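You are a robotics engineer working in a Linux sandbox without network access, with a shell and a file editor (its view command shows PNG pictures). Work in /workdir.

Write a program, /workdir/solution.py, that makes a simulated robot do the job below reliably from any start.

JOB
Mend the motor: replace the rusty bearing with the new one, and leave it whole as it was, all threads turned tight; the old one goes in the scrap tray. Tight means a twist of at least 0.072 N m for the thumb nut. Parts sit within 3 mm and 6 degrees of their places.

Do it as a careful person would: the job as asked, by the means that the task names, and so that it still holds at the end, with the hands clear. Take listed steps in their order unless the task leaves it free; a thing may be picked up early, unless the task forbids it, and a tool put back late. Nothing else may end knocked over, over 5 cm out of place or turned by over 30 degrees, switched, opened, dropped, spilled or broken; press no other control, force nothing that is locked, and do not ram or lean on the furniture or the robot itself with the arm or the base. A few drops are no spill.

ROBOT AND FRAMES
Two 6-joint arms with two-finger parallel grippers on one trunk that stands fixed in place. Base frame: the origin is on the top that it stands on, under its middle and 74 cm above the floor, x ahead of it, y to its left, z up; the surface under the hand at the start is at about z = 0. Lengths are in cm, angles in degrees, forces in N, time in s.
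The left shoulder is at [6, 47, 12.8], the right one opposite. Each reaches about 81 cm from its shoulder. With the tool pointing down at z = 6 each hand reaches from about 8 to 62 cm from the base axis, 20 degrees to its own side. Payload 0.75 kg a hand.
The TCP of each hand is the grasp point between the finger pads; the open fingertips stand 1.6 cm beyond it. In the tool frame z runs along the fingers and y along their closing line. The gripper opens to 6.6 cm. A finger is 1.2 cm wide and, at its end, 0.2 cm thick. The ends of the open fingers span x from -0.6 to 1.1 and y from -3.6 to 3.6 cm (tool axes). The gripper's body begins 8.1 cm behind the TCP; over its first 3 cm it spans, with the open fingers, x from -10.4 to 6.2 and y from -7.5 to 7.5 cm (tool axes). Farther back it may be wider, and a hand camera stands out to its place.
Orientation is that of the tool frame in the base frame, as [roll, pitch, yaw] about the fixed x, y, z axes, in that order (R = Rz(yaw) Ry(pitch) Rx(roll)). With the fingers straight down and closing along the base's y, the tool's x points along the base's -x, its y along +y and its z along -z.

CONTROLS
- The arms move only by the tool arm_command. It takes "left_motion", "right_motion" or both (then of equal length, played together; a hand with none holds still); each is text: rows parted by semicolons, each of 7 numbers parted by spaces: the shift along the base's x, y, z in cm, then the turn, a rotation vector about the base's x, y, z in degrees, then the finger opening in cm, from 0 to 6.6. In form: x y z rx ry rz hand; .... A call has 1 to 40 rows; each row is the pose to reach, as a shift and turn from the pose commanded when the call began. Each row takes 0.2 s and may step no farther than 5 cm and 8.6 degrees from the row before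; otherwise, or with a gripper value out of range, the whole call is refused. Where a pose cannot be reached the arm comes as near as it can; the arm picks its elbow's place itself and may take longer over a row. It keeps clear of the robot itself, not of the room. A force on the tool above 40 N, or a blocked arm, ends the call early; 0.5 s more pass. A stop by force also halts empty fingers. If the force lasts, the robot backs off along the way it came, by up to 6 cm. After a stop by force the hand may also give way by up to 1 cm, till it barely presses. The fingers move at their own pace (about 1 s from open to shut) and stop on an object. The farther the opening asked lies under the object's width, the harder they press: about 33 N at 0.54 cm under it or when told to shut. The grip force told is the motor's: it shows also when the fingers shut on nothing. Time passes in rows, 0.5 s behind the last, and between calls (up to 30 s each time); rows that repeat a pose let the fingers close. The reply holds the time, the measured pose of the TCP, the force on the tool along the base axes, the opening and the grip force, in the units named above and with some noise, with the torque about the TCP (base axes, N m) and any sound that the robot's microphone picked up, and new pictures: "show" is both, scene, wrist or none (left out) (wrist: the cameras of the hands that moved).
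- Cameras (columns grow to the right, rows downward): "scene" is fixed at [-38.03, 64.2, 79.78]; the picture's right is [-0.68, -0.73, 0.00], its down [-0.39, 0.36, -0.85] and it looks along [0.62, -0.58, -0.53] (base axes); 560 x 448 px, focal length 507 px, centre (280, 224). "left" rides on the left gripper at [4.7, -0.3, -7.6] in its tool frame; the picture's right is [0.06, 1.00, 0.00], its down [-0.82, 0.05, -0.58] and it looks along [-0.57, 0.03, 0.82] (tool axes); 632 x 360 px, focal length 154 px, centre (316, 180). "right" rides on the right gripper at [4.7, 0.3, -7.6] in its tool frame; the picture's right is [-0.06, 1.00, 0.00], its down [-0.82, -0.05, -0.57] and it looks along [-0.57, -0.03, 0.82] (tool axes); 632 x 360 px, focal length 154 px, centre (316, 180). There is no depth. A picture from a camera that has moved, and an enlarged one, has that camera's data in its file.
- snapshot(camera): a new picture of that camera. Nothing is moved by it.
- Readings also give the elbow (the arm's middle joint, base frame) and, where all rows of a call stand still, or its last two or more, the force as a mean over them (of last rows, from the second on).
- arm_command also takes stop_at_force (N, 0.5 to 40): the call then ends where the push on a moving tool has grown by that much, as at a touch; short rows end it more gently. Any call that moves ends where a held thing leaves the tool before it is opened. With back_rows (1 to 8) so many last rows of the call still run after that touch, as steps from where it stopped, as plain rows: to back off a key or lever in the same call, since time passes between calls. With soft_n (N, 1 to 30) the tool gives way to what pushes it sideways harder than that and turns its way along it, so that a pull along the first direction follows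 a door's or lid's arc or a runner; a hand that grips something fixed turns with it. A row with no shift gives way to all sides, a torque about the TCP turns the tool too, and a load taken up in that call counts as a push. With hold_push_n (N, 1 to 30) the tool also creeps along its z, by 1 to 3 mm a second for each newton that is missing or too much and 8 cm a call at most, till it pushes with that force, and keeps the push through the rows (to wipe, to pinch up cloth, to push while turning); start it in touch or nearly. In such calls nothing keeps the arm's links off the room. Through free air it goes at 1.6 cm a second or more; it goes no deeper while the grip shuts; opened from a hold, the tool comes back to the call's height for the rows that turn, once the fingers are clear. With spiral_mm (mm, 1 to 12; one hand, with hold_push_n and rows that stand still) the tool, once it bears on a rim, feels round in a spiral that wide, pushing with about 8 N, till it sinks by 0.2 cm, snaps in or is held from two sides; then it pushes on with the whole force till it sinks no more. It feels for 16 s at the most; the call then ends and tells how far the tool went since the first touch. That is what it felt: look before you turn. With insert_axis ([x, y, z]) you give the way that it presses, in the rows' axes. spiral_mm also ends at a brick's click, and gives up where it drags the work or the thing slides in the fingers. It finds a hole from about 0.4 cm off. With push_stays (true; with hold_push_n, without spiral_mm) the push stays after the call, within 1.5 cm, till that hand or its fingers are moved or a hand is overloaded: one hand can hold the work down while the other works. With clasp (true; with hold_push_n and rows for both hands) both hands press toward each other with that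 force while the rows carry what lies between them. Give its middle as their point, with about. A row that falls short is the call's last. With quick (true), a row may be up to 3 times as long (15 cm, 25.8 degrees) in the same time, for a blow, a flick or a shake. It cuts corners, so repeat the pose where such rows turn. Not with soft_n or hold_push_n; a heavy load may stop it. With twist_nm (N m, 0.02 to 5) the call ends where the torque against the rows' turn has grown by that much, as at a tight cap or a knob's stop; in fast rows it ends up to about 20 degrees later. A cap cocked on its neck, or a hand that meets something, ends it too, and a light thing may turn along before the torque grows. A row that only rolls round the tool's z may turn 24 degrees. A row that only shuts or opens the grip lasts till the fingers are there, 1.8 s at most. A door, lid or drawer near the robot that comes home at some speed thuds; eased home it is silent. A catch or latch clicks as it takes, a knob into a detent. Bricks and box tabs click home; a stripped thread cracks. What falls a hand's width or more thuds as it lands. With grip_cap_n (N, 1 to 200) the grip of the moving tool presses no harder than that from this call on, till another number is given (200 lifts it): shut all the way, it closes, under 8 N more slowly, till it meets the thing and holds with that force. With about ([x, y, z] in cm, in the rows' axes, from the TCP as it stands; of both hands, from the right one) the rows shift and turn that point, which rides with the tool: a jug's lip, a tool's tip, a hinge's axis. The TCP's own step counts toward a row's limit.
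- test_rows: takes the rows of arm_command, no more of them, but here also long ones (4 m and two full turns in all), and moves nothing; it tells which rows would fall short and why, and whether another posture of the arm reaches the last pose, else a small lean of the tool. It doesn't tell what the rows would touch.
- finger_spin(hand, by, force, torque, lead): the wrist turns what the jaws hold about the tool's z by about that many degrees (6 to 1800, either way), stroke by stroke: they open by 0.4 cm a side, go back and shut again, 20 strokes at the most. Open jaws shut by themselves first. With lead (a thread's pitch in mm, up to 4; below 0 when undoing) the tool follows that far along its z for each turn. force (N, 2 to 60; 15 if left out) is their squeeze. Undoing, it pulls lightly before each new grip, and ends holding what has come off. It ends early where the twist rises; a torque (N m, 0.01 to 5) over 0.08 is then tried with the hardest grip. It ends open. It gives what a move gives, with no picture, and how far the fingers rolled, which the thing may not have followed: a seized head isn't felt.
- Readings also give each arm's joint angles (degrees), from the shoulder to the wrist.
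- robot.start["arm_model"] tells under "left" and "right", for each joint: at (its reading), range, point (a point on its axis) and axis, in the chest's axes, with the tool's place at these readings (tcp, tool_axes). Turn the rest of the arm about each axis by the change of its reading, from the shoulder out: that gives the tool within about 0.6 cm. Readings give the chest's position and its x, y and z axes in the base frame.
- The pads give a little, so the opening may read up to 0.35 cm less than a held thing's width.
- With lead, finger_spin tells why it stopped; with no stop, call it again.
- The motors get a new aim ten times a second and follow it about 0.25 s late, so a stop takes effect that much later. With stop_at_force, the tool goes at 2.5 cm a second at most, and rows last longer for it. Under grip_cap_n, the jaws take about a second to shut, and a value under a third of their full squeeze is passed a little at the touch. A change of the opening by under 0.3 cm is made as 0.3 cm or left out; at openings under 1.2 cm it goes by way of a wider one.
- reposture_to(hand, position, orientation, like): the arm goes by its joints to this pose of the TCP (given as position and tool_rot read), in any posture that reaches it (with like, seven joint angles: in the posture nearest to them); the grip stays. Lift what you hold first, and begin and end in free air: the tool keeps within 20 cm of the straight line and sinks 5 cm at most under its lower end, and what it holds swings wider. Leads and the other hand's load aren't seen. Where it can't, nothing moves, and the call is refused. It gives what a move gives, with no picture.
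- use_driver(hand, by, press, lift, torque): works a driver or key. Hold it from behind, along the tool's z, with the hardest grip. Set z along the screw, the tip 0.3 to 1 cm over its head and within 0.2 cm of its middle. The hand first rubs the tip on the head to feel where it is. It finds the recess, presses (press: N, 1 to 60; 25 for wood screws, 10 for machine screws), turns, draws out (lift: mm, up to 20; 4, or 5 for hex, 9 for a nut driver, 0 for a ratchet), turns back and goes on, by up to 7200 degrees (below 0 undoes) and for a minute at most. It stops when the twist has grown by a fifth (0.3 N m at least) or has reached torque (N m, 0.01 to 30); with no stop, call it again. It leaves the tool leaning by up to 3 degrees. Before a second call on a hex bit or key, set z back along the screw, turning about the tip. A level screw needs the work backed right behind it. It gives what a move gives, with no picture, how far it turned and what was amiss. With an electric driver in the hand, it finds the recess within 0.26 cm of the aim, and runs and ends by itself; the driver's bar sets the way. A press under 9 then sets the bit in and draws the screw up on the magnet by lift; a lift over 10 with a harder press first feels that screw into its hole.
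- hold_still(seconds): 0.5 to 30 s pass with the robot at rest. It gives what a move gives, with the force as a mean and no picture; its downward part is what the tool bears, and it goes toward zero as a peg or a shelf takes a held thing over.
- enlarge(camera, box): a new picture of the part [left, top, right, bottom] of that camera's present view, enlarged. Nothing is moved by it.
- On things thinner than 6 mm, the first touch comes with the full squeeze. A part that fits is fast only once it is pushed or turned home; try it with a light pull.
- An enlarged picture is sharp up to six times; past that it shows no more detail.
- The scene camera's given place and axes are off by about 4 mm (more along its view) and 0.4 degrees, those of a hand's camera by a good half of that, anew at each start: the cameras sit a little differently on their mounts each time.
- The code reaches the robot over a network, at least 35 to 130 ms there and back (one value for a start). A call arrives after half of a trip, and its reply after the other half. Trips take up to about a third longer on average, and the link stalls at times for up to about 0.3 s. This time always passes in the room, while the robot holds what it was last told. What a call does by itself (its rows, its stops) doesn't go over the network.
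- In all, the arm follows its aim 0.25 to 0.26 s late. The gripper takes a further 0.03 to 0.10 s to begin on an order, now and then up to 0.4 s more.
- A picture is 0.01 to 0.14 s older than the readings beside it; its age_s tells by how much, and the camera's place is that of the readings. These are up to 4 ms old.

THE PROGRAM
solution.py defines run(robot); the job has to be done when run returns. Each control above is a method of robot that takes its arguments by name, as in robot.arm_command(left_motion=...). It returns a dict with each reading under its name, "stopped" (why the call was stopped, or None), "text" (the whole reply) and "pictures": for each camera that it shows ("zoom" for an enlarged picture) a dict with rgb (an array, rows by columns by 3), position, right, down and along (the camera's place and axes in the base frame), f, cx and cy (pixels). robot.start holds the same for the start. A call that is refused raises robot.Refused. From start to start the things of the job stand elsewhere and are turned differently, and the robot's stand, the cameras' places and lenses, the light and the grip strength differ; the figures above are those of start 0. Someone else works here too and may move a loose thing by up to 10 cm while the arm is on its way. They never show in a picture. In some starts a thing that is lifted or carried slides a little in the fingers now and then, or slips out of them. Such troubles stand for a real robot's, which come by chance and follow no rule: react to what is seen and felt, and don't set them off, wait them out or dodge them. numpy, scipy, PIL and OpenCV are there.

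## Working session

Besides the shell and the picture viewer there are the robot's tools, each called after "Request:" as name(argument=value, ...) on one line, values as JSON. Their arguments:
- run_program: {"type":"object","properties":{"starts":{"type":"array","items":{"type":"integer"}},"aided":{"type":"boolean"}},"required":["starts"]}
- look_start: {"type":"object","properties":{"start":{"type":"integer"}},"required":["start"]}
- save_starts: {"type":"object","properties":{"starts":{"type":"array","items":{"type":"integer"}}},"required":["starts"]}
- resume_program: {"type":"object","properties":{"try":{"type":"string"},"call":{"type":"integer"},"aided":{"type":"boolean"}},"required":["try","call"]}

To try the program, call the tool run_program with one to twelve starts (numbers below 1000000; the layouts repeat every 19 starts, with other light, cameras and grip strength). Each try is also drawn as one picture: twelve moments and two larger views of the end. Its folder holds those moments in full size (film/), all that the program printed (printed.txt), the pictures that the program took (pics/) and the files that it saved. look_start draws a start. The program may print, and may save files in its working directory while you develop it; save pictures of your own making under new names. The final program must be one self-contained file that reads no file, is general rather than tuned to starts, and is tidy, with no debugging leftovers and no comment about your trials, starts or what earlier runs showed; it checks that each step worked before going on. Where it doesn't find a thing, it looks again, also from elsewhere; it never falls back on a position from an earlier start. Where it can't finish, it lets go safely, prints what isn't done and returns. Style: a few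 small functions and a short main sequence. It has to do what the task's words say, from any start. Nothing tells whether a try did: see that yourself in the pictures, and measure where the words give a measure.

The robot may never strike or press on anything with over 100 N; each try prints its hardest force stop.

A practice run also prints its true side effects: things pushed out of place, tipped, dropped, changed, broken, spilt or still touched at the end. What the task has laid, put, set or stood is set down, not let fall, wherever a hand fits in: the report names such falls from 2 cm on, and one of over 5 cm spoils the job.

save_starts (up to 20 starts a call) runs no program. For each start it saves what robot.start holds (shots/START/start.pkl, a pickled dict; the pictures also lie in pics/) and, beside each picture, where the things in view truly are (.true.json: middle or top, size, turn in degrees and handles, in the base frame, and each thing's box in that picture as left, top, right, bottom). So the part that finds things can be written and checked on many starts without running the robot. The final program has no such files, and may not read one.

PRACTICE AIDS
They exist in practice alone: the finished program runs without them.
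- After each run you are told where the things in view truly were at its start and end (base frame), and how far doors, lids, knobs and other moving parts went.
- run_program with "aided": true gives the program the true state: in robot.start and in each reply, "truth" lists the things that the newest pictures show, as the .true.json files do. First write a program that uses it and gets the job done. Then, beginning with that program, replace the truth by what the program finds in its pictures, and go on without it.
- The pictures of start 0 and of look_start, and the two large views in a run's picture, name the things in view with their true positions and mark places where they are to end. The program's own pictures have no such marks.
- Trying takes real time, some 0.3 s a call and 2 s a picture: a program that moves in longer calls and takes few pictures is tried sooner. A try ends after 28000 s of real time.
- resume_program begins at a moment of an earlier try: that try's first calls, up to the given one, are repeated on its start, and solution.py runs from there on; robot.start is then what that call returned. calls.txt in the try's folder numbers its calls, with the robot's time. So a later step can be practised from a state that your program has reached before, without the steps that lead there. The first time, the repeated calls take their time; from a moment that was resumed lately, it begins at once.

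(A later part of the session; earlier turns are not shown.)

View /tmp/m0.png

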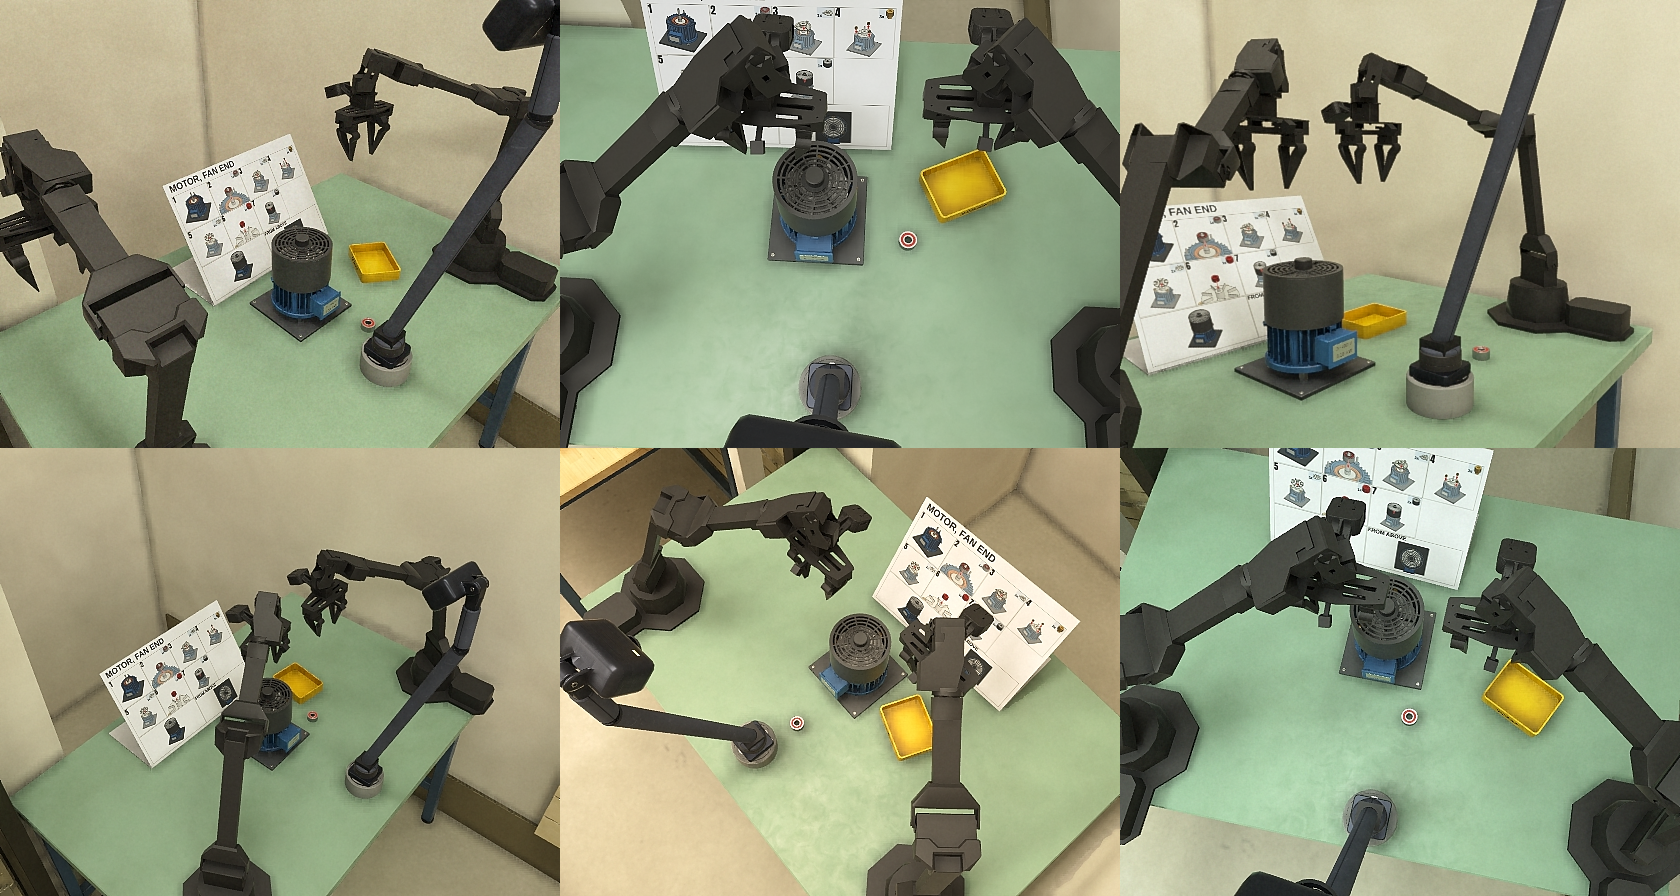

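View /tmp/m1.png

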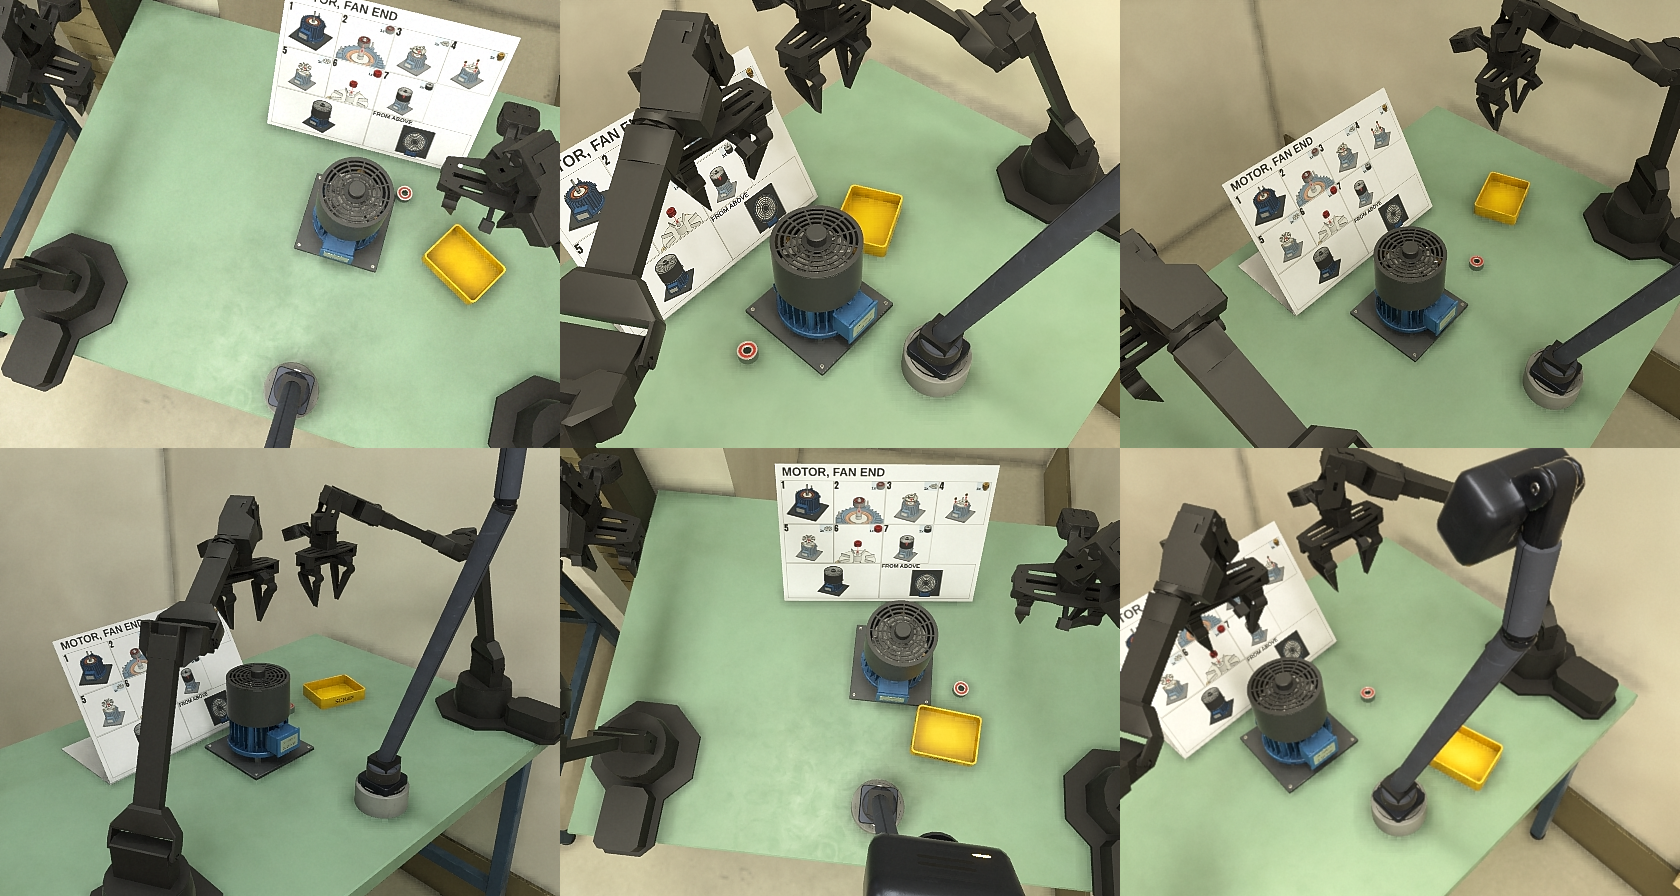

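View /tmp/m2.png

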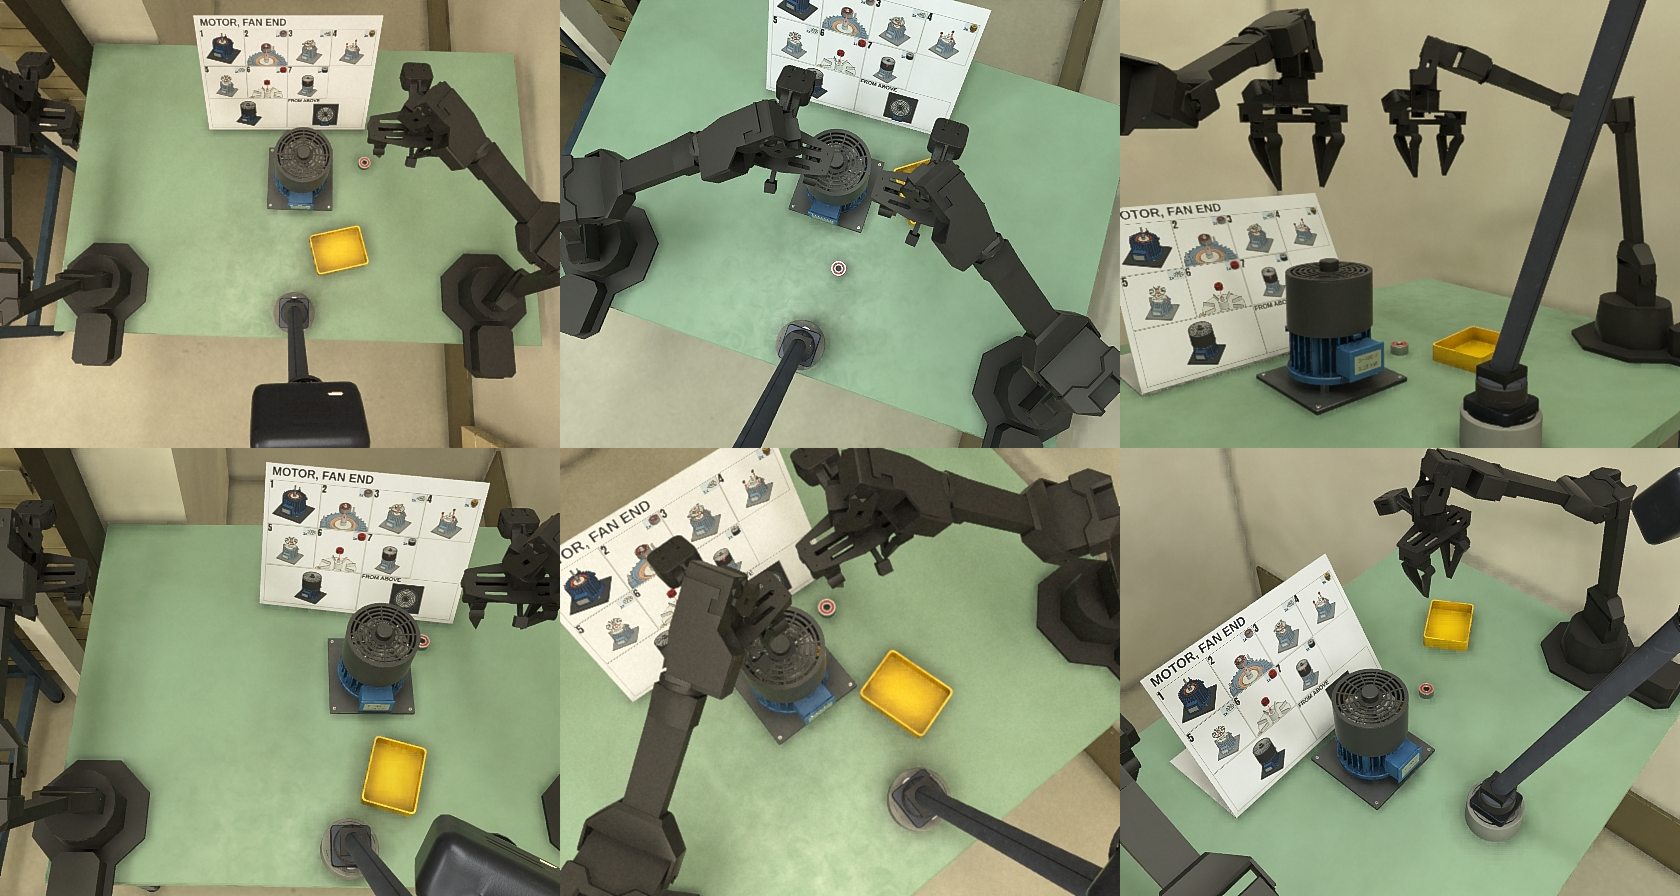

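```bash
mkdir -p /workdir/dev; cd /workdir; cat > dev/lib0.py <<'E'
import numpy as np, pickle, os
from scipy.spatial.transform import Rotation as Ro
def rpy(a): return Ro.from_euler('xyz',a,degrees=True).as_matrix()
def rv(R): return Ro.from_matrix(R).as_rotvec(degrees=True)
def Rv(v): return Ro.from_rotvec(v,degrees=True).as_matrix()
DOWN=np.diag([-1.,1,-1])
def tool(yaw=0,lean=0):
    return Rv([0,0,yaw])@Rv([0,-lean,0])@DOWN
class Bot:
    def __init__(s,robot):
        s.r=robot; s.last=robot.start; s.log=[]; s.w={h:min(6.6,robot.start[h+'_width']) for h in ('left','right')}
    def pose(s,h): return np.array(s.last[h+'_position']),rpy(s.last[h+'_tool_rot'])
    def call(s,name,**k):
        r=getattr(s.r,name)(**k)
        if 'right_position' in r: s.last=r
        s.log.append((name,k,r))
        return r
    def rows(s,h,d,rot=(0,0,0),w=None,step=3,astep=6,hold=0,**k):
        d=np.array(d,float);rot=np.array(rot,float)
        if w is not None: s.w[h]=w
        n=int(max(1,np.ceil(np.linalg.norm(d)/step),np.ceil(np.linalg.norm(rot)/astep)))
        fr=[(i+1)/n for i in range(n)]+[1]*hold
        t=';'.join(' '.join('%.3f'%x for x in [*(d*f),*(rot*f),s.w[h]]) for f in fr)
        return s.call('arm_command',**{h+'_motion':t},**k)
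    def goto(s,h,p,R,it=1,**k):
        for i in range(it):
            p0,R0=s.pose(h)
            r=s.rows(h,np.array(p)-p0,rv(R@R0.T),**k)
        return r
    def show(s,h,tag=''):
        r=s.last
        print(tag,'t',r['time'],'p',r[h+'_position'],'rot',r[h+'_tool_rot'],'F',r[h+'_contact_force'],'T',r[h+'_wrist_torque'],'w',r[h+'_width'],'g',r[h+'_grasp_force'],'stop',r['stopped'])
    def save(s,n='log.pkl'): pickle.dump(s.log,open(n,'wb'))
E
cat > solution.py <<'E'
import sys,os
sys.path.insert(0,'/workdir/dev')
from lib0 import *
def run(robot):
    print(os.getcwd())
    b=Bot(robot); h='right'
    R=tool(0)
    r=b.goto(h,[25,-1,27],R); print(r['text']); print(r.keys())
    for i in range(3):
        b.goto(h,[25,-1,27],R); b.show(h)
    r=b.call('snapshot',camera='right'); print(r.keys(), r['text'])
    r=b.call('enlarge',camera='right',box=[230,20,400,190]); print(r.keys(),r['text'],r['pictures']['zoom']['rgb'].shape)
    r=b.call('enlarge',camera='right',box=[263,90,368,150]); print(r['text'],r['pictures']['zoom']['rgb'].shape)
    r=b.call('snapshot',camera='scene')
    for d in ([0.1,0,0],[0.1,0,0],[0.1,0,0],[0.1,0,0],[-0.1,0,0],[-0.1,0,0],[-0.1,0,0],[-0.1,0,0],[0,0,0],[0,0,.1],[0,0,.1],[0,0,.1],[0,0,.1],[0,0,-.1],[0,0,-.1],[0,0,-.1],[0,0,-.1]):
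        b.rows(h,d); b.show(h,str(d))
    b.rows(h,[0,0,0],w=0); b.show(h)
    r=b.call('enlarge',camera='right',box=[263,120,368,200])
    r=b.call('snapshot',camera='right')
    r=b.call('test_rows',right_motion='10 8 0 0 0 0 6.6'); print(r['text'])
    b.save()
E
```

```text
(no output)
```

Request:
run_program(starts=[0], aided=true)

```text
start 0: the program ran to its end; ended at 20 s after 29 calls; force stops 0; side effects: none; picture: runs/003_start0/film.png
truly, at the start (base frame, cm): new bearing middle [9.5, -6.6, 0.8], turned -85.0 degrees; fan wheel middle [25.0, -1.0, 14.8], turned -90.0 degrees; fan cowl middle [25.0, -1.0, 14.3], turned -90.0 degrees; scrap tray top [22.8, -25.6, 0.4], turned 146.0 degrees; scrap tray middle [22.8, -25.6, 1.4], turned 146.0 degrees; leaflet middle [49.1, -6.4, 13.3], turned -87.0 degrees
truly, at the end (base frame, cm): new bearing middle [9.5, -6.6, 0.8], turned -85.0 degrees; fan wheel middle [25.0, -1.0, 14.8], turned -90.0 degrees; thumb nut middle [22.3, 3.7, 12.5], turned -90.0 degrees; thumb nut middle [22.3, -5.7, 12.5], turned -90.0 degrees; fan cowl middle [25.0, -1.0, 14.3], turned -90.0 degrees; scrap tray top [22.8, -25.6, 0.4], turned 146.0 degrees; leaflet middle [49.1, -6.4, 13.3], turned -87.0 degrees; scrap tray middle [22.8, -25.6, 1.4], turned 146.0 degrees
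] rot [179.9, 0.1, 179.8] F [-4.9, -9.1, -4.6] T [0.23, -0.07, 0.02] w 6.59 g 0.2 stop None
[0.1, 0, 0] t 6.7 p [25.3, -0.95, 27.19] rot [179.8, 0.1, 179.6] F [-2.7, -6.0, -2.7] T [0.21, -0.04, -0.01] w 6.59 g 0.0 stop None
[0.1, 0, 0] t 7.5 p [25.33, -1.01, 27.29] rot [179.8, 0.1, 179.6] F [-1.1, -1.4, 1.7] T [-0.16, 0.08, 0.0] w 6.59 g 0.0 stop None
[0.1, 0, 0] t 8.2 p [25.38, -1.06, 27.25] rot [179.9, 0.1, 179.6] F [0.3, 0.5, 2.5] T [-0.24, 0.11, -0.03] w 6.59 g 0.0 stop None
[-0.1, 0, 0] t 9.0 p [25.52, -1.08, 27.21] rot [179.9, 0.0, 179.6] F [-0.6, -3.3, 0.0] T [0.11, 0.05, 0.04] w 6.59 g 0.1 stop None
[-0.1, 0, 0] t 9.7 p [25.53, -1.08, 27.21] rot [179.9, 0.0, 179.6] F [-0.3, 0.2, 1.4] T [-0.05, 0.07, 0.02] w 6.59 g 0.1 stop None
[-0.1, 0, 0] t 10.6 p [25.65, -0.7, 25.47] rot [-178.4, -0.7, 179.6] F [5.5, 10.7, 3.3] T [-0.16, 0.13, 0.05] w 6.59 g 0.0 stop None
[-0.1, 0, 0] t 11.3 p [25.46, -0.72, 25.47] rot [-178.5, -0.6, 179.7] F [5.9, 13.1, 6.6] T [-0.23, 0.18, 0.05] w 6.59 g 0.0 stop None
[0, 0, 0] t 12.1 p [25.46, -0.73, 25.49] rot [-178.5, -0.6, 179.7] F [6.9, 14.1, 5.8] T [-0.24, 0.17, 0.05] w 6.59 g 0.1 stop None
[0, 0, 0.1] t 12.9 p [25.44, -0.69, 25.51] rot [-178.5, -0.7, 179.7] F [0.2, 0.8, -3.4] T [0.19, 0.01, 0.04] w 6.59 g 0.2 stop None
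[0, 0, 0.1] t 13.6 p [25.27, -0.77, 26.15] rot [-179.1, -0.4, 179.7] F [-1.5, -2.9, -4.9] T [0.28, -0.04, 0.05] w 6.59 g 0.1 stop None
[0, 0, 0.1] t 14.6 p [25.13, -0.98, 27.12] rot [-180.0, 0.0, 179.7] F [-3.2, -6.8, -3.9] T [0.24, -0.07, 0.02] w 6.59 g 0.1 stop None
[0, 0, 0.1] t 15.3 p [25.19, -1.04, 27.53] rot [179.6, 0.2, 179.7] F [-1.6, -6.7, -1.9] T [0.27, -0.04, 0.08] w 6.59 g 0.1 stop None
[0, 0, -0.1] t 16.1 p [25.12, -1.05, 27.55] rot [179.6, 0.2, 179.7] F [0.1, 0.8, 2.5] T [-0.19, 0.1, 0.05] w 6.59 g 0.1 stop None
[0, 0, -0.1] t 16.9 p [25.12, -1.02, 27.54] rot [179.5, 0.2, 179.7] F [0.4, -0.1, 3.4] T [-0.22, 0.11, 0.02] w 6.59 g 0.1 stop None
[0, 0, -0.1] t 17.7 p [25.16, -0.85, 26.95] rot [-179.9, 0.0, 179.7] F [1.3, 2.7, 2.9] T [-0.24, 0.13, 0.04] w 6.59 g 0.1 stop None
[0, 0, -0.1] t 18.6 p [25.44, -0.66, 25.48] rot [-178.5, -0.7, 179.7] F [6.6, 12.8, 4.9] T [-0.19, 0.18, 0.02] w 6.59 g 0.1 stop None
 t 20.2 p [25.38, -0.66, 25.56] rot [-178.5, -0.6, 179.7] F [-0.9, -0.8, -4.7] T [0.22, -0.07, 0.02] w 0.0 g 23.3 stop None
right hand would fall short: row 1 (row 1: joint 5 at its end (1 is at the shoulder); short by 12.6 cm and 0.0 degrees; no clear posture reaches the last pose from here)
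```

```bash
cd /workdir; cat runs/003_start0/printed.txt; ls runs/003_start0 runs/003_start0/pics
```

```text
/workdir/runs/003_start0
time: 2.4
left_position: [30.03, 46.97, 32.54]
left_tool_rot: [179.9, -0.5, -179.9]
left_contact_force: [-0.8, 0.1, -1.7]
left_wrist_torque: [0.0, 0.1, 0.0]
left_width: 6.59
left_grasp_force: 0.1
left_joint angles: [0.1, -19.2, 0.0, 90.9, -0.1, 108.8, 0.1]
left_elbow: [1.71, 46.98, 43.1]
right_position: [24.96, -1.02, 27.29]
right_tool_rot: [179.5, 0.5, -179.9]
right_contact_force: [1.4, 1.6, 3.2]
right_wrist_torque: [-0.22, 0.14, 0.1]
right_width: 6.59
right_grasp_force: 0.1
right_joint angles: [67.7, 38.8, 0.0, 21.5, -0.3, 119.1, 67.4]
right_elbow: [14.89, -25.3, 32.41]
right joints allow a turn about the tool's z of: [100.0, -240.0]
chest position: [-0.0, 0.01, 12.8]
chest axes: [[1.0, 0.0, 0.0], [0.0, 1.0, 0.0], [0.0, 0.0, 1.0]]
dict_keys(['stopped', 'text', 'time', 'left_position', 'left_tool_rot', 'left_contact_force', 'left_wrist_torque', 'left_width', 'left_grasp_force', 'left_joint angles', 'left_elbow', 'right_position', 'right_tool_rot', 'right_contact_force', 'right_wrist_torque', 'right_width', 'right_grasp_force', 'right_joint angles', 'right_elbow', "right joints allow a turn about the tool's z of", 'chest position', 'chest axes', 'truth', 'pictures'])
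 t 3.4 p [24.85, -1.01, 26.65] rot [-179.4, -0.3, -179.8] F [-3.0, -6.2, -1.7] T [0.1, -0.14, -0.06] w 6.59 g 0.0 stop None
 t 4.2 p [24.96, -0.98, 26.79] rot [-179.8, -0.1, -179.9] F [0.0, 2.0, 3.3] T [-0.24, 0.16, 0.09] w 6.59 g 0.0 stop None
 t 4.9 p [25.0, -0.96, 27.2] rot [179.8, 0.1, 179.9] F [-4.8, -9.9, -4.3] T [0.22, -0.04, 0.03] w 6.59 g 0.1 stop None
dict_keys(['stopped', 'text', 'taken', 'truth', 'pictures']) taken
dict_keys(['stopped', 'text', '2.12 times; it has an f, cx and cy of its own', 'truth', 'pictures']) 2.12 times; it has an f, cx and cy of its own (360, 632, 3)
6.00 times; it has an f, cx and cy of its own (360, 632, 3)
[0.1, 0, 0] t 5.9 p [25.07, -0.99, 27.2] rot [179.9, 0.1, 179.8] F [-4.9, -9.1, -4.6] T [0.23, -0.07, 0.02] w 6.59 g 0.2 stop None
[0.1, 0, 0] t 6.7 p [25.3, -0.95, 27.19] rot [179.8, 0.1, 179.6] F [-2.7, -6.0, -2.7] T [0.21, -0.04, -0.01] w 6.59 g 0.0 stop None
[0.1, 0, 0] t 7.5 p [25.33, -1.01, 27.29] rot [179.8, 0.1, 179.6] F [-1.1, -1.4, 1.7] T [-0.16, 0.08, 0.0] w 6.59 g 0.0 stop None
[0.1, 0, 0] t 8.2 p [25.38, -1.06, 27.25] rot [179.9, 0.1, 179.6] F [0.3, 0.5, 2.5] T [-0.24, 0.11, -0.03] w 6.59 g 0.0 stop None
[-0.1, 0, 0] t 9.0 p [25.52, -1.08, 27.21] rot [179.9, 0.0, 179.6] F [-0.6, -3.3, 0.0] T [0.11, 0.05, 0.04] w 6.59 g 0.1 stop None
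[-0.1, 0, 0] t 9.7 p [25.53, -1.08, 27.21] rot [179.9, 0.0, 179.6] F [-0.3, 0.2, 1.4] T [-0.05, 0.07, 0.02] w 6.59 g 0.1 stop None
[-0.1, 0, 0] t 10.6 p [25.65, -0.7, 25.47] rot [-178.4, -0.7, 179.6] F [5.5, 10.7, 3.3] T [-0.16, 0.13, 0.05] w 6.59 g 0.0 stop None
[-0.1, 0, 0] t 11.3 p [25.46, -0.72, 25.47] rot [-178.5, -0.6, 179.7] F [5.9, 13.1, 6.6] T [-0.23, 0.18, 0.05] w 6.59 g 0.0 stop None
[0, 0, 0] t 12.1 p [25.46, -0.73, 25.49] rot [-178.5, -0.6, 179.7] F [6.9, 14.1, 5.8] T [-0.24, 0.17, 0.05] w 6.59 g 0.1 stop None
[0, 0, 0.1] t 12.9 p [25.44, -0.69, 25.51] rot [-178.5, -0.7, 179.7] F [0.2, 0.8, -3.4] T [0.19, 0.01, 0.04] w 6.59 g 0.2 stop None
[0, 0, 0.1] t 13.6 p [25.27, -0.77, 26.15] rot [-179.1, -0.4, 179.7] F [-1.5, -2.9, -4.9] T [0.28, -0.04, 0.05] w 6.59 g 0.1 stop None
[0, 0, 0.1] t 14.6 p [25.13, -0.98, 27.12] rot [-180.0, 0.0, 179.7] F [-3.2, -6.8, -3.9] T [0.24, -0.07, 0.02] w 6.59 g 0.1 stop None
[0, 0, 0.1] t 15.3 p [25.19, -1.04, 27.53] rot [179.6, 0.2, 179.7] F [-1.6, -6.7, -1.9] T [0.27, -0.04, 0.08] w 6.59 g 0.1 stop None
[0, 0, -0.1] t 16.1 p [25.12, -1.05, 27.55] rot [179.6, 0.2, 179.7] F [0.1, 0.8, 2.5] T [-0.19, 0.1, 0.05] w 6.59 g 0.1 stop None
[0, 0, -0.1] t 16.9 p [25.12, -1.02, 27.54] rot [179.5, 0.2, 179.7] F [0.4, -0.1, 3.4] T [-0.22, 0.11, 0.02] w 6.59 g 0.1 stop None
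[0, 0, -0.1] t 17.7 p [25.16, -0.85, 26.95] rot [-179.9, 0.0, 179.7] F [1.3, 2.7, 2.9] T [-0.24, 0.13, 0.04] w 6.59 g 0.1 stop None
[0, 0, -0.1] t 18.6 p [25.44, -0.66, 25.48] rot [-178.5, -0.7, 179.7] F [6.6, 12.8, 4.9] T [-0.19, 0.18, 0.02] w 6.59 g 0.1 stop None
 t 20.2 p [25.38, -0.66, 25.56] rot [-178.5, -0.6, 179.7] F [-0.9, -0.8, -4.7] T [0.22, -0.07, 0.02] w 0.0 g 23.3 stop None
right hand would fall short: row 1 (row 1: joint 5 at its end (1 is at the shoulder); short by 12.6 cm and 0.0 degrees; no clear posture reaches the last pose from here)
runs/003_start0:
calls.txt
film
film.png
log.pkl
pics
printed.txt
solution.py

runs/003_start0/pics:
000_left.json
000_left.png
000_right.json
000_right.png
000_scene.json
000_scene.png
005_right.json
005_right.png
006_zoom.json
006_zoom.png
008_zoom.json
008_zoom.png
009_scene.json
009_scene.png
030_zoom.json
030_zoom.png
031_right.json
031_right.png
```

```bash
cd /workdir; python3 -c "
import pickle
L=pickle.load(open('runs/003_start0/log.pkl','rb'))
for n,k,r in L:
    if 'right_position' in r: print(k.get('right_motion','').split(';')[-1], r['right_position'], r['right_joint angles'], r['right_contact_force'],r['right_elbow'])
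"
```

```text
-2.570 21.340 -5.570 0.500 -0.300 -0.001 6.590 [24.96, -1.02, 27.29] [67.7, 38.8, 0.0, 21.5, -0.3, 119.1, 67.4] [1.4, 1.6, 3.2] [14.89, -25.3, 32.41]
0.040 0.020 -0.290 -0.500 0.500 -0.102 6.590 [24.85, -1.01, 26.65] [67.7, 39.1, 0.0, 22.5, 0.1, 119.1, 67.5] [-3.0, -6.2, -1.7] [14.91, -25.2, 32.28]
0.150 0.010 0.350 0.601 -0.299 -0.202 6.590 [24.96, -0.98, 26.79] [67.6, 39.3, 0.0, 21.8, 0.1, 119.2, 67.5] [0.0, 2.0, 3.3] [15.0, -25.19, 32.28]
0.040 -0.020 0.210 0.200 -0.100 -0.100 6.590 [25.0, -0.96, 27.2] [67.6, 40.5, 0.0, 18.7, 0.0, 120.7, 67.6] [-4.8, -9.9, -4.3] [15.19, -24.8, 31.8]
0.100 0.000 0.000 0.000 0.000 0.000 6.590 [25.07, -0.99, 27.2] [67.5, 40.8, 0.0, 17.9, 0.0, 121.1, 67.7] [-4.9, -9.1, -4.6] [15.2, -24.7, 31.59]
0.100 0.000 0.000 0.000 0.000 0.000 6.590 [25.3, -0.95, 27.19] [67.3, 42.2, 0.0, 15.2, 0.1, 122.4, 67.6] [-2.7, -6.0, -2.7] [15.5, -24.3, 31.01]
0.100 0.000 0.000 0.000 0.000 0.000 6.590 [25.33, -1.01, 27.29] [67.2, 42.4, 0.0, 14.6, 0.0, 122.8, 67.6] [-1.1, -1.4, 1.7] [15.49, -24.28, 30.92]
0.100 0.000 0.000 0.000 0.000 0.000 6.590 [25.38, -1.06, 27.25] [67.1, 42.4, 0.0, 14.7, 0.0, 122.8, 67.5] [0.3, 0.5, 2.5] [15.6, -24.3, 30.91]
-0.100 0.000 0.000 0.000 0.000 0.000 6.590 [25.52, -1.08, 27.21] [66.9, 42.8, 0.0, 14.0, 0.1, 123.1, 67.4] [-0.6, -3.3, 0.0] [15.7, -24.21, 30.82]
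-0.100 0.000 0.000 0.000 0.000 0.000 6.590 [25.53, -1.08, 27.21] [66.9, 42.8, 0.0, 13.9, 0.1, 123.1, 67.4] [-0.3, 0.2, 1.4] [15.7, -24.21, 30.82]
-0.100 0.000 0.000 0.000 0.000 0.000 6.590 [25.65, -0.7, 25.47] [67.0, 42.5, 0.0, 18.6, 0.1, 120.8, 67.3] [5.5, 10.7, 3.3] [15.6, -24.29, 30.88]
-0.100 0.000 0.000 0.000 0.000 0.000 6.590 [25.46, -0.72, 25.47] [67.2, 41.2, 0.0, 21.1, 0.1, 119.4, 67.5] [5.9, 13.1, 6.6] [15.41, -24.69, 31.51]
0.000 0.000 0.000 0.000 0.000 0.000 6.590 [25.46, -0.73, 25.49] [67.2, 41.1, 0.0, 21.1, 0.1, 119.4, 67.5] [6.9, 14.1, 5.8] [15.41, -24.69, 31.51]
0.000 0.000 0.100 0.000 0.000 0.000 6.590 [25.44, -0.69, 25.51] [67.2, 41.5, 0.0, 20.3, 0.1, 119.8, 67.5] [0.2, 0.8, -3.4] [15.4, -24.61, 31.29]
0.000 0.000 0.100 0.000 0.000 0.000 6.590 [25.27, -0.77, 26.15] [67.4, 41.5, 0.0, 18.9, 0.0, 120.6, 67.6] [-1.5, -2.9, -4.9] [15.4, -24.51, 31.31]
0.000 0.000 0.100 0.000 0.000 0.000 6.590 [25.13, -0.98, 27.12] [67.5, 41.5, 0.0, 16.9, 0.0, 121.7, 67.7] [-3.2, -6.8, -3.9] [15.31, -24.5, 31.29]
0.000 0.000 0.100 0.000 0.000 0.000 6.590 [25.19, -1.04, 27.53] [67.3, 42.0, 0.0, 15.0, 0.1, 122.6, 67.6] [-1.6, -6.7, -1.9] [15.5, -24.42, 31.09]
0.000 0.000 -0.100 0.000 0.000 0.000 6.590 [25.12, -1.05, 27.55] [67.4, 42.0, 0.0, 14.9, 0.0, 122.7, 67.7] [0.1, 0.8, 2.5] [15.4, -24.41, 31.12]
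0.000 0.000 -0.100 0.000 0.000 0.000 6.590 [25.12, -1.02, 27.54] [67.4, 42.0, 0.0, 14.9, 0.0, 122.6, 67.7] [0.4, -0.1, 3.4] [15.4, -24.41, 31.12]
0.000 0.000 -0.100 0.000 0.000 0.000 6.590 [25.16, -0.85, 26.95] [67.4, 42.0, 0.0, 16.3, 0.0, 121.9, 67.7] [1.3, 2.7, 2.9] [15.4, -24.41, 31.12]
0.000 0.000 -0.100 0.000 0.000 0.000 6.590 [25.44, -0.66, 25.48] [67.2, 41.8, 0.0, 19.9, 0.1, 120.0, 67.5] [6.6, 12.8, 4.9] [15.5, -24.51, 31.2]
0.000 0.000 0.000 0.000 0.000 0.000 0.000 [25.38, -0.66, 25.56] [67.3, 41.8, 0.0, 19.6, 0.1, 120.2, 67.6] [-0.9, -0.8, -4.7] [15.4, -24.4, 31.2]
```

View /workdir/runs/003_start0/pics/005_right.png

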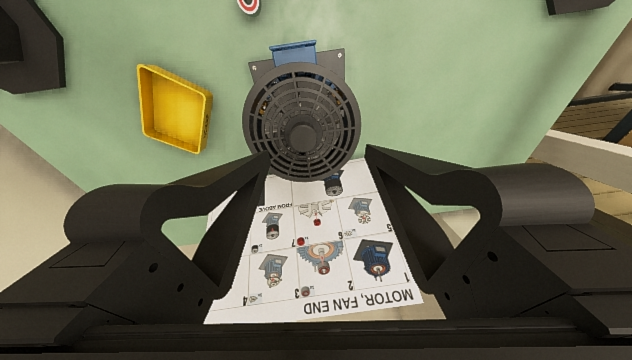

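View /workdir/runs/003_start0/pics/006_zoom.png

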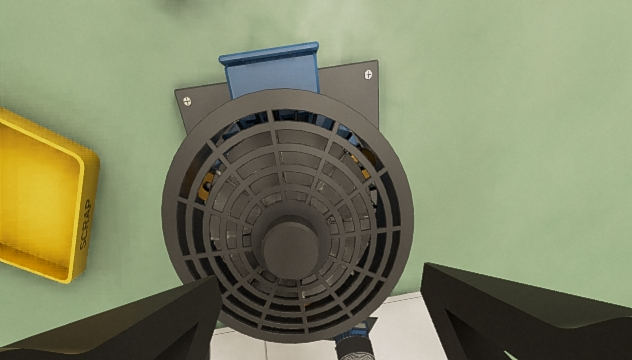

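View /workdir/runs/003_start0/pics/031_right.png

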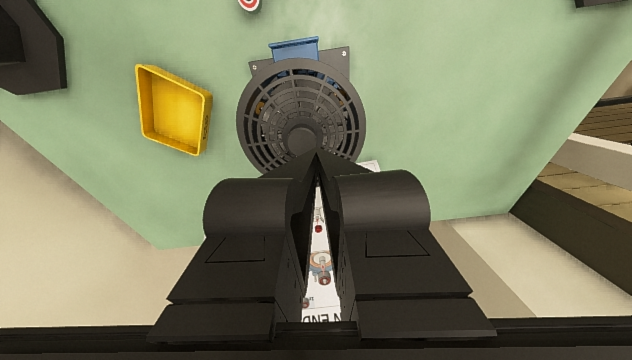

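```bash
cd /workdir; cat > dev/kin.py <<'E'
import numpy as np
from scipy.spatial.transform import Rotation as Ro
def rpy(a): return Ro.from_euler('xyz',a,degrees=True).as_matrix()
def rv(R): return Ro.from_matrix(R).as_rotvec(degrees=True)
def Rv(v): return Ro.from_rotvec(v,degrees=True).as_matrix()
def Rx(a): return Rv([a,0,0])
def Ry(a): return Rv([0,a,0])
def Rz(a): return Rv([0,0,a])
SH={'left':np.array([6,47,12.8]),'right':np.array([6,-47,12.8])}
UP=np.array([5.955,0,30.]); FORE=30.; HAND=19.97
T0=np.array([[0,0,1],[0,1,0],[-1,0,0.]])
# canonical joints: waist (about +z), shoulder (about y), elbow, roll(about x), pitch, roll
def fk(h,q):
    R=Rz(q[0])@Ry(q[1]); e=SH[h]+R@UP
    R=R@Ry(q[2]-90); w=e+R@[FORE,0,0]
    R=R@Rx(q[3])@Ry(q[4])@Rx(q[5])
    return w+R@[HAND,0,0],R@T0
def ik(h,p,R):
    Rh=R@T0.T; w=p-Rh[:,0]*HAND-SH[h]
    q0=np.degrees(np.arctan2(w[1],w[0])); r=np.hypot(w[0],w[1]); d=np.linalg.norm(w); L=np.linalg.norm(UP)
    c=(d*d-L*L-FORE*FORE)/(2*L*FORE); bend=np.arccos(np.clip(c,-1,1))
    a=np.arctan2(r,w[2])-np.arctan2(FORE*np.sin(bend),L+FORE*np.cos(bend)); off=np.arctan2(UP[0],UP[2])
    q1=np.degrees(a-off); q2=np.degrees(bend+off)
    M=(Rz(q0)@Ry(q1+q2-90)).T@Rh
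    e=Ro.from_matrix(M).as_euler('XYX',degrees=True)
    return np.array([q0,q1,q2,e[0],e[1],e[2]])
def jread(r,h):
    j=np.array(r[h+'_joint angles'])[[0,1,3,4,5,6]]
    return j*(np.array([-1,1,1,-1,1,-1]) if h=='left' else 1)
E
cat > /tmp/a.py <<'E'
import sys,pickle; sys.path.insert(0,'/workdir/dev')
from kin import *
np.set_printoptions(precision=2,suppress=True,linewidth=200)
for s in (0,1,2,8):
  d=pickle.load(open(f'shots/{s}/start.pkl','rb'))
  for h in ('left','right'):
    p,R=fk(h,jread(d,h)); print(h,p-d[h+'_position'],rv(R@rpy(d[h+'_tool_rot']).T), ik(h,np.array(d[h+'_position']),rpy(d[h+'_tool_rot']))-jread(d,h))
d=pickle.load(open('shots/0/start.pkl','rb'))
L=pickle.load(open('runs/003_start0/log.pkl','rb'))
h='right'
pc=np.array(d['right_position']);Rc=rpy(d['right_tool_rot'])
for n,k,r in L:
    if 'right_position' in r:
        x=np.array(k['right_motion'].split(';')[-1].split(),float)
        pc=pc+x[:3];Rc=Rv(x[3:6])@Rc
        q=jread(r,h)
        print(pc,ik(h,pc,Rc),ik(h,pc,Rc)-q, fk(h,q)[0]-r['right_position'])
E
python3 /tmp/a.py
```

```text
left [0.04 0.02 0.  ] [-0.   -0.   -0.07] [-0.05 -0.07  0.06  0.    0.01 -0.12]
right [ 0.01 -0.01 -0.02] [-0.03  0.16  0.1 ] [ 0.09 -0.06  0.03 -0.11 -0.09  0.15]
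left [-0.02 -0.01  0.01] [ 0.01  0.05 -0.1 ] [ 0.02 -0.07  0.15  0.04 -0.11 -0.06]
right [-0.01  0.04 -0.04] [ 0.01  0.08 -0.  ] [-0.01 -0.06  0.01 -0.08  0.01 -0.05]
left [-0.01  0.01 -0.02] [0.01 0.04 0.  ] [-0.02  0.09 -0.2   0.04  0.08  0.01]
right [-0.   -0.03  0.  ] [-0.    0.05 -0.  ] [ 0.04  0.03 -0.04 -0.05 -0.02  0.02]
left [-0.04  0.01 -0.01] [-0.01  0.1  -0.06] [-0.03  0.01 -0.04  0.01 -0.07 -0.09]
right [0.   0.01 0.04] [ 0.06 -0.04  0.06] [-0.    0.    0.07 -0.01  0.    0.05]
[25. -1. 27.] [ 67.56  39.52  20.88  -0.   119.6   67.56] [-0.14  0.72 -0.62  0.3   0.5   0.16] [-0.01 -0.03  0.05]
[25.04 -0.98 26.71] [ 67.42  40.5   19.64   0.31 120.51  67.67] [-0.28  1.4  -2.86  0.21  1.41  0.17] [-0.02 -0.01 -0.02]
[25.19 -0.97 27.06] [ 67.28  41.    17.91   0.26 121.08  67.72] [-0.32  1.7  -3.89  0.16  1.88  0.22] [-0.02  0.01 -0.02]
[25.23 -0.99 27.27] [ 67.23  41.78  15.91   0.25 122.07  67.77] [-0.37  1.28 -2.79  0.25  1.37  0.17] [-0.02  0.02 -0.06]
[25.33 -0.99 27.27] [ 67.13  42.71  14.07   0.25 122.98  67.67] [-0.37  1.91 -3.83  0.25  1.88 -0.03] [-0.01  0.01  0.03]
[25.43 -0.99 27.27] [ 67.02  44.14  11.23   0.26 124.39  67.57] [-0.28  1.94 -3.97  0.16  1.99 -0.03] [-0.07  0.    0.03]
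[25.53 -0.99 27.27] [ 66.92  44.16  11.23   0.26 124.37  67.46] [-0.28  1.76 -3.37  0.26  1.57 -0.14] [-0.01 -0.03  0.02]
[25.63 -0.99 27.27] [ 66.81  44.18  11.23   0.26 124.35  67.36] [-0.29  1.78 -3.47  0.26  1.55 -0.14] [ 0.02 -0.02  0.01]
[25.53 -0.99 27.27] [ 66.92  44.16  11.23   0.26 124.37  67.46] [ 0.02  1.36 -2.77  0.16  1.27  0.06] [ 0.03 -0.02  0.01]
[25.43 -0.99 27.27] [ 67.02  44.14  11.23   0.26 124.39  67.57] [ 0.12  1.34 -2.67  0.16  1.29  0.17] [ 0.02 -0.01  0.06]
[25.33 -0.99 27.27] [ 67.13  42.71  14.07   0.25 122.98  67.67] [ 0.13  0.21 -4.53  0.15  2.18  0.37] [-0.04 -0.02 -0.04]
[25.23 -0.99 27.27] [ 67.23  41.78  15.91   0.25 122.07  67.77] [ 0.03  0.58 -5.19  0.15  2.67  0.27] [-0.03  0.02 -0.04]
[25.23 -0.99 27.27] [ 67.23  41.78  15.91   0.25 122.07  67.77] [ 0.03  0.68 -5.19  0.15  2.67  0.27] [-0.04  0.01  0.03]
[25.23 -0.99 27.37] [ 67.23  44.02  11.23   0.26 124.51  67.78] [ 0.03  2.52 -9.07  0.16  4.71  0.28] [-0.01 -0.    0.03]
[25.23 -0.99 27.47] [ 67.23  43.94  11.23   0.26 124.59  67.78] [-0.17  2.44 -7.67  0.26  3.99  0.18] [-0.03 -0.    0.02]
[25.23 -0.99 27.57] [ 67.23  43.86  11.23   0.26 124.67  67.78] [-0.27  2.36 -5.67  0.26  2.97  0.08] [-0.05  0.04 -0.05]
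[25.23 -0.99 27.67] [ 67.23  43.79  11.23   0.26 124.75  67.78] [-0.07  1.79 -3.77  0.16  2.15  0.18] [ 0.   -0.01 -0.05]
[25.23 -0.99 27.57] [ 67.23  43.86  11.23   0.26 124.67  67.78] [-0.17  1.86 -3.67  0.26  1.97  0.08] [ 0.01 -0.   -0.03]
[25.23 -0.99 27.47] [ 67.23  43.94  11.23   0.26 124.59  67.78] [-0.17  1.94 -3.67  0.26  1.99  0.08] [ 0.02  0.   -0.02]
[25.23 -0.99 27.37] [ 67.23  44.02  11.23   0.26 124.51  67.78] [-0.17  2.02 -5.07  0.26  2.61  0.08] [ 0.04 -0.03 -0.05]
[25.23 -0.99 27.27] [ 67.23  41.78  15.91   0.25 122.07  67.77] [ 0.03 -0.02 -3.99  0.15  2.07  0.27] [ 0.01  0.   -0.02]
[25.23 -0.99 27.27] [ 67.23  41.78  15.91   0.25 122.07  67.77] [-0.07 -0.02 -3.69  0.15  1.87  0.17] [-0.03 -0.    0.03]
```

```bash
cd /workdir; cat > solution.py <<'E'
import sys,os
sys.path.insert(0,'/workdir/dev')
from lib0 import *
from kin import *
np.set_printoptions(precision=2,suppress=True,linewidth=200)
def run(robot):
    b=Bot(robot); h='right'
    for P in ([25,-5,22],[25,-25,15]):
        pc=np.array(P,float); Rc=tool(0)
        r=b.call('reposture_to',hand=h,position=list(pc),orientation=[180,0,180]); print(r['stopped'])
        def rep(tag):
            p,R=b.pose(h); q=ik(h,p,R); qc=ik(h,pc,Rc)
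            print(tag,'qc',qc,'e',qc-jread(b.last,h),'dp',p-pc,'F',b.last[h+'_contact_force'],b.last[h+'_wrist_torque'])
        rep('rp')
        def go(p,R,tag,**k):
            nonlocal pc,Rc
            b.rows(h,p-pc,rv(R@Rc.T),**k); pc,Rc=p,R; rep(tag)
        go(pc,Rc,'still'); go(pc,Rc,'still',hold=10)
        for d in ([0,0,3],[0,0,-3],[3,0,0],[-3,0,0],[0,-3,0],[0,3,0]):
            go(pc+d,Rc,str(d)); go(pc,Rc,'still')
        for j in range(6):
            for s in [.3]*5+[-.3]*10+[.3]*5:
                q=ik(h,pc,Rc); q[j]+=s; go(*fk(h,q),f'j{j} {s:+}')
    b.save()
E
```

```text
(no output)
```

Request:
run_program(starts=[0])

```text
start 0: the program ran to its end; ended at 213 s after 270 calls; force stops 0; side effects: none; picture: runs/004_start0/film.png
truly, at the start (base frame, cm): new bearing middle [9.5, -6.6, 0.8], turned -85.0 degrees; fan wheel middle [25.0, -1.0, 14.8], turned -90.0 degrees; fan cowl middle [25.0, -1.0, 14.3], turned -90.0 degrees; scrap tray top [22.8, -25.6, 0.4], turned 146.0 degrees; scrap tray middle [22.8, -25.6, 1.4], turned 146.0 degrees; leaflet middle [49.1, -6.4, 13.3], turned -87.0 degrees
truly, at the end (base frame, cm): new bearing middle [9.5, -6.6, 0.8], turned -85.0 degrees; fan wheel middle [25.0, -1.0, 14.8], turned -90.0 degrees; fan cowl middle [25.0, -1.0, 14.3], turned -90.0 degrees; scrap tray top [22.8, -25.6, 0.4], turned 146.0 degrees; scrap tray middle [22.8, -25.6, 1.4], turned 146.0 degrees; leaflet middle [49.1, -6.4, 13.3], turned -87.0 degrees
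 0.    73.71  50.68] e [-0.12 -0.32 -0.2   0.1   0.01  0.08] dp [-0.07 -0.07 -0.23] F [-0.3, -0.6, -0.7] [0.12, -0.04, 0.01]
j5 -0.3 qc [ 49.18 -10.72 117.     0.    73.71  50.38] e [-0.12 -0.32 -0.2   0.1   0.01 -0.22] dp [-0.07 -0.07 -0.23] F [0.1, -0.5, -1.1] [0.11, -0.05, 0.04]
j5 -0.3 qc [ 49.18 -10.72 117.     0.    73.71  50.08] e [-0.12 -0.32 -0.2   0.1   0.01 -0.22] dp [-0.07 -0.07 -0.23] F [-0.1, -0.5, -0.5] [0.1, -0.07, -0.01]
j5 -0.3 qc [ 49.18 -10.72 117.     0.    73.71  49.78] e [-0.12 -0.32 -0.2   0.1   0.01 -0.52] dp [-0.07 -0.07 -0.23] F [-0.5, 0.1, -0.4] [0.13, -0.09, -0.05]
j5 -0.3 qc [ 49.18 -10.72 117.     0.    73.71  49.48] e [-0.12 -0.32 -0.2   0.1   0.01 -0.52] dp [-0.07 -0.07 -0.23] F [0.2, -0.1, -0.7] [0.08, -0.06, -0.04]
j5 -0.3 qc [ 49.18 -10.72 117.     0.    73.71  49.18] e [-0.12 -0.32 -0.2   0.1   0.01 -0.52] dp [-0.07 -0.07 -0.23] F [-0.8, 0.2, -0.4] [0.15, -0.08, -0.02]
j5 -0.3 qc [ 49.18 -10.72 117.     0.    73.71  48.88] e [-0.12 -0.32 -0.2   0.1   0.01 -0.62] dp [-0.07 -0.07 -0.23] F [-0.6, -0.3, 0.2] [0.13, -0.06, -0.01]
j5 -0.3 qc [ 49.18 -10.72 117.     0.    73.71  48.58] e [-0.12 -0.32 -0.2   0.1   0.01 -0.52] dp [-0.07 -0.07 -0.23] F [-0.3, -1.2, -0.1] [0.12, -0.08, 0.0]
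j5 -0.3 qc [ 49.18 -10.72 117.     0.    73.71  48.28] e [-0.12 -0.32 -0.2   0.1   0.01 -0.42] dp [-0.07 -0.07 -0.23] F [-0.6, -0.8, -0.1] [0.11, -0.08, -0.02]
j5 -0.3 qc [ 49.18 -10.72 117.     0.    73.71  47.98] e [-0.12 -0.32 -0.2   0.1   0.01 -0.42] dp [-0.07 -0.07 -0.23] F [-0.4, -0.6, 0.3] [0.11, -0.04, -0.05]
j5 -0.3 qc [ 49.18 -10.72 117.     0.    73.71  47.68] e [-0.12 -0.32 -0.2   0.1   0.01 -0.42] dp [-0.07 -0.07 -0.23] F [0.5, -0.6, -0.4] [0.09, -0.07, -0.03]
j5 +0.3 qc [ 49.18 -10.72 117.     0.    73.71  47.98] e [-0.12 -0.32 -0.2   0.1   0.01 -0.12] dp [-0.07 -0.07 -0.23] F [0.7, -0.4, -0.7] [0.08, -0.03, -0.04]
j5 +0.3 qc [ 49.18 -10.72 117.     0.    73.71  48.28] e [-0.12 -0.32 -0.2   0.1   0.01  0.18] dp [-0.07 -0.07 -0.23] F [-0.1, -0.1, 0.0] [0.12, -0.07, 0.0]
j5 +0.3 qc [ 49.18 -10.72 117.     0.    73.71  48.58] e [-0.12 -0.32 -0.2   0.1   0.01  0.18] dp [-0.07 -0.07 -0.23] F [0.3, 0.7, 0.3] [0.12, -0.03, -0.01]
j5 +0.3 qc [ 49.18 -10.72 117.     0.    73.71  48.88] e [-0.12 -0.32 -0.2   0.1   0.01  0.18] dp [-0.07 -0.07 -0.23] F [0.3, 0.0, -0.5] [0.1, -0.06, 0.0]
j5 +0.3 qc [ 49.18 -10.72 117.     0.    73.71  49.18] e [-0.12 -0.32 -0.2   0.1   0.01  0.08] dp [-0.07 -0.07 -0.23] F [-0.1, -1.0, 1.4] [0.12, -0.06, 0.03]
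```

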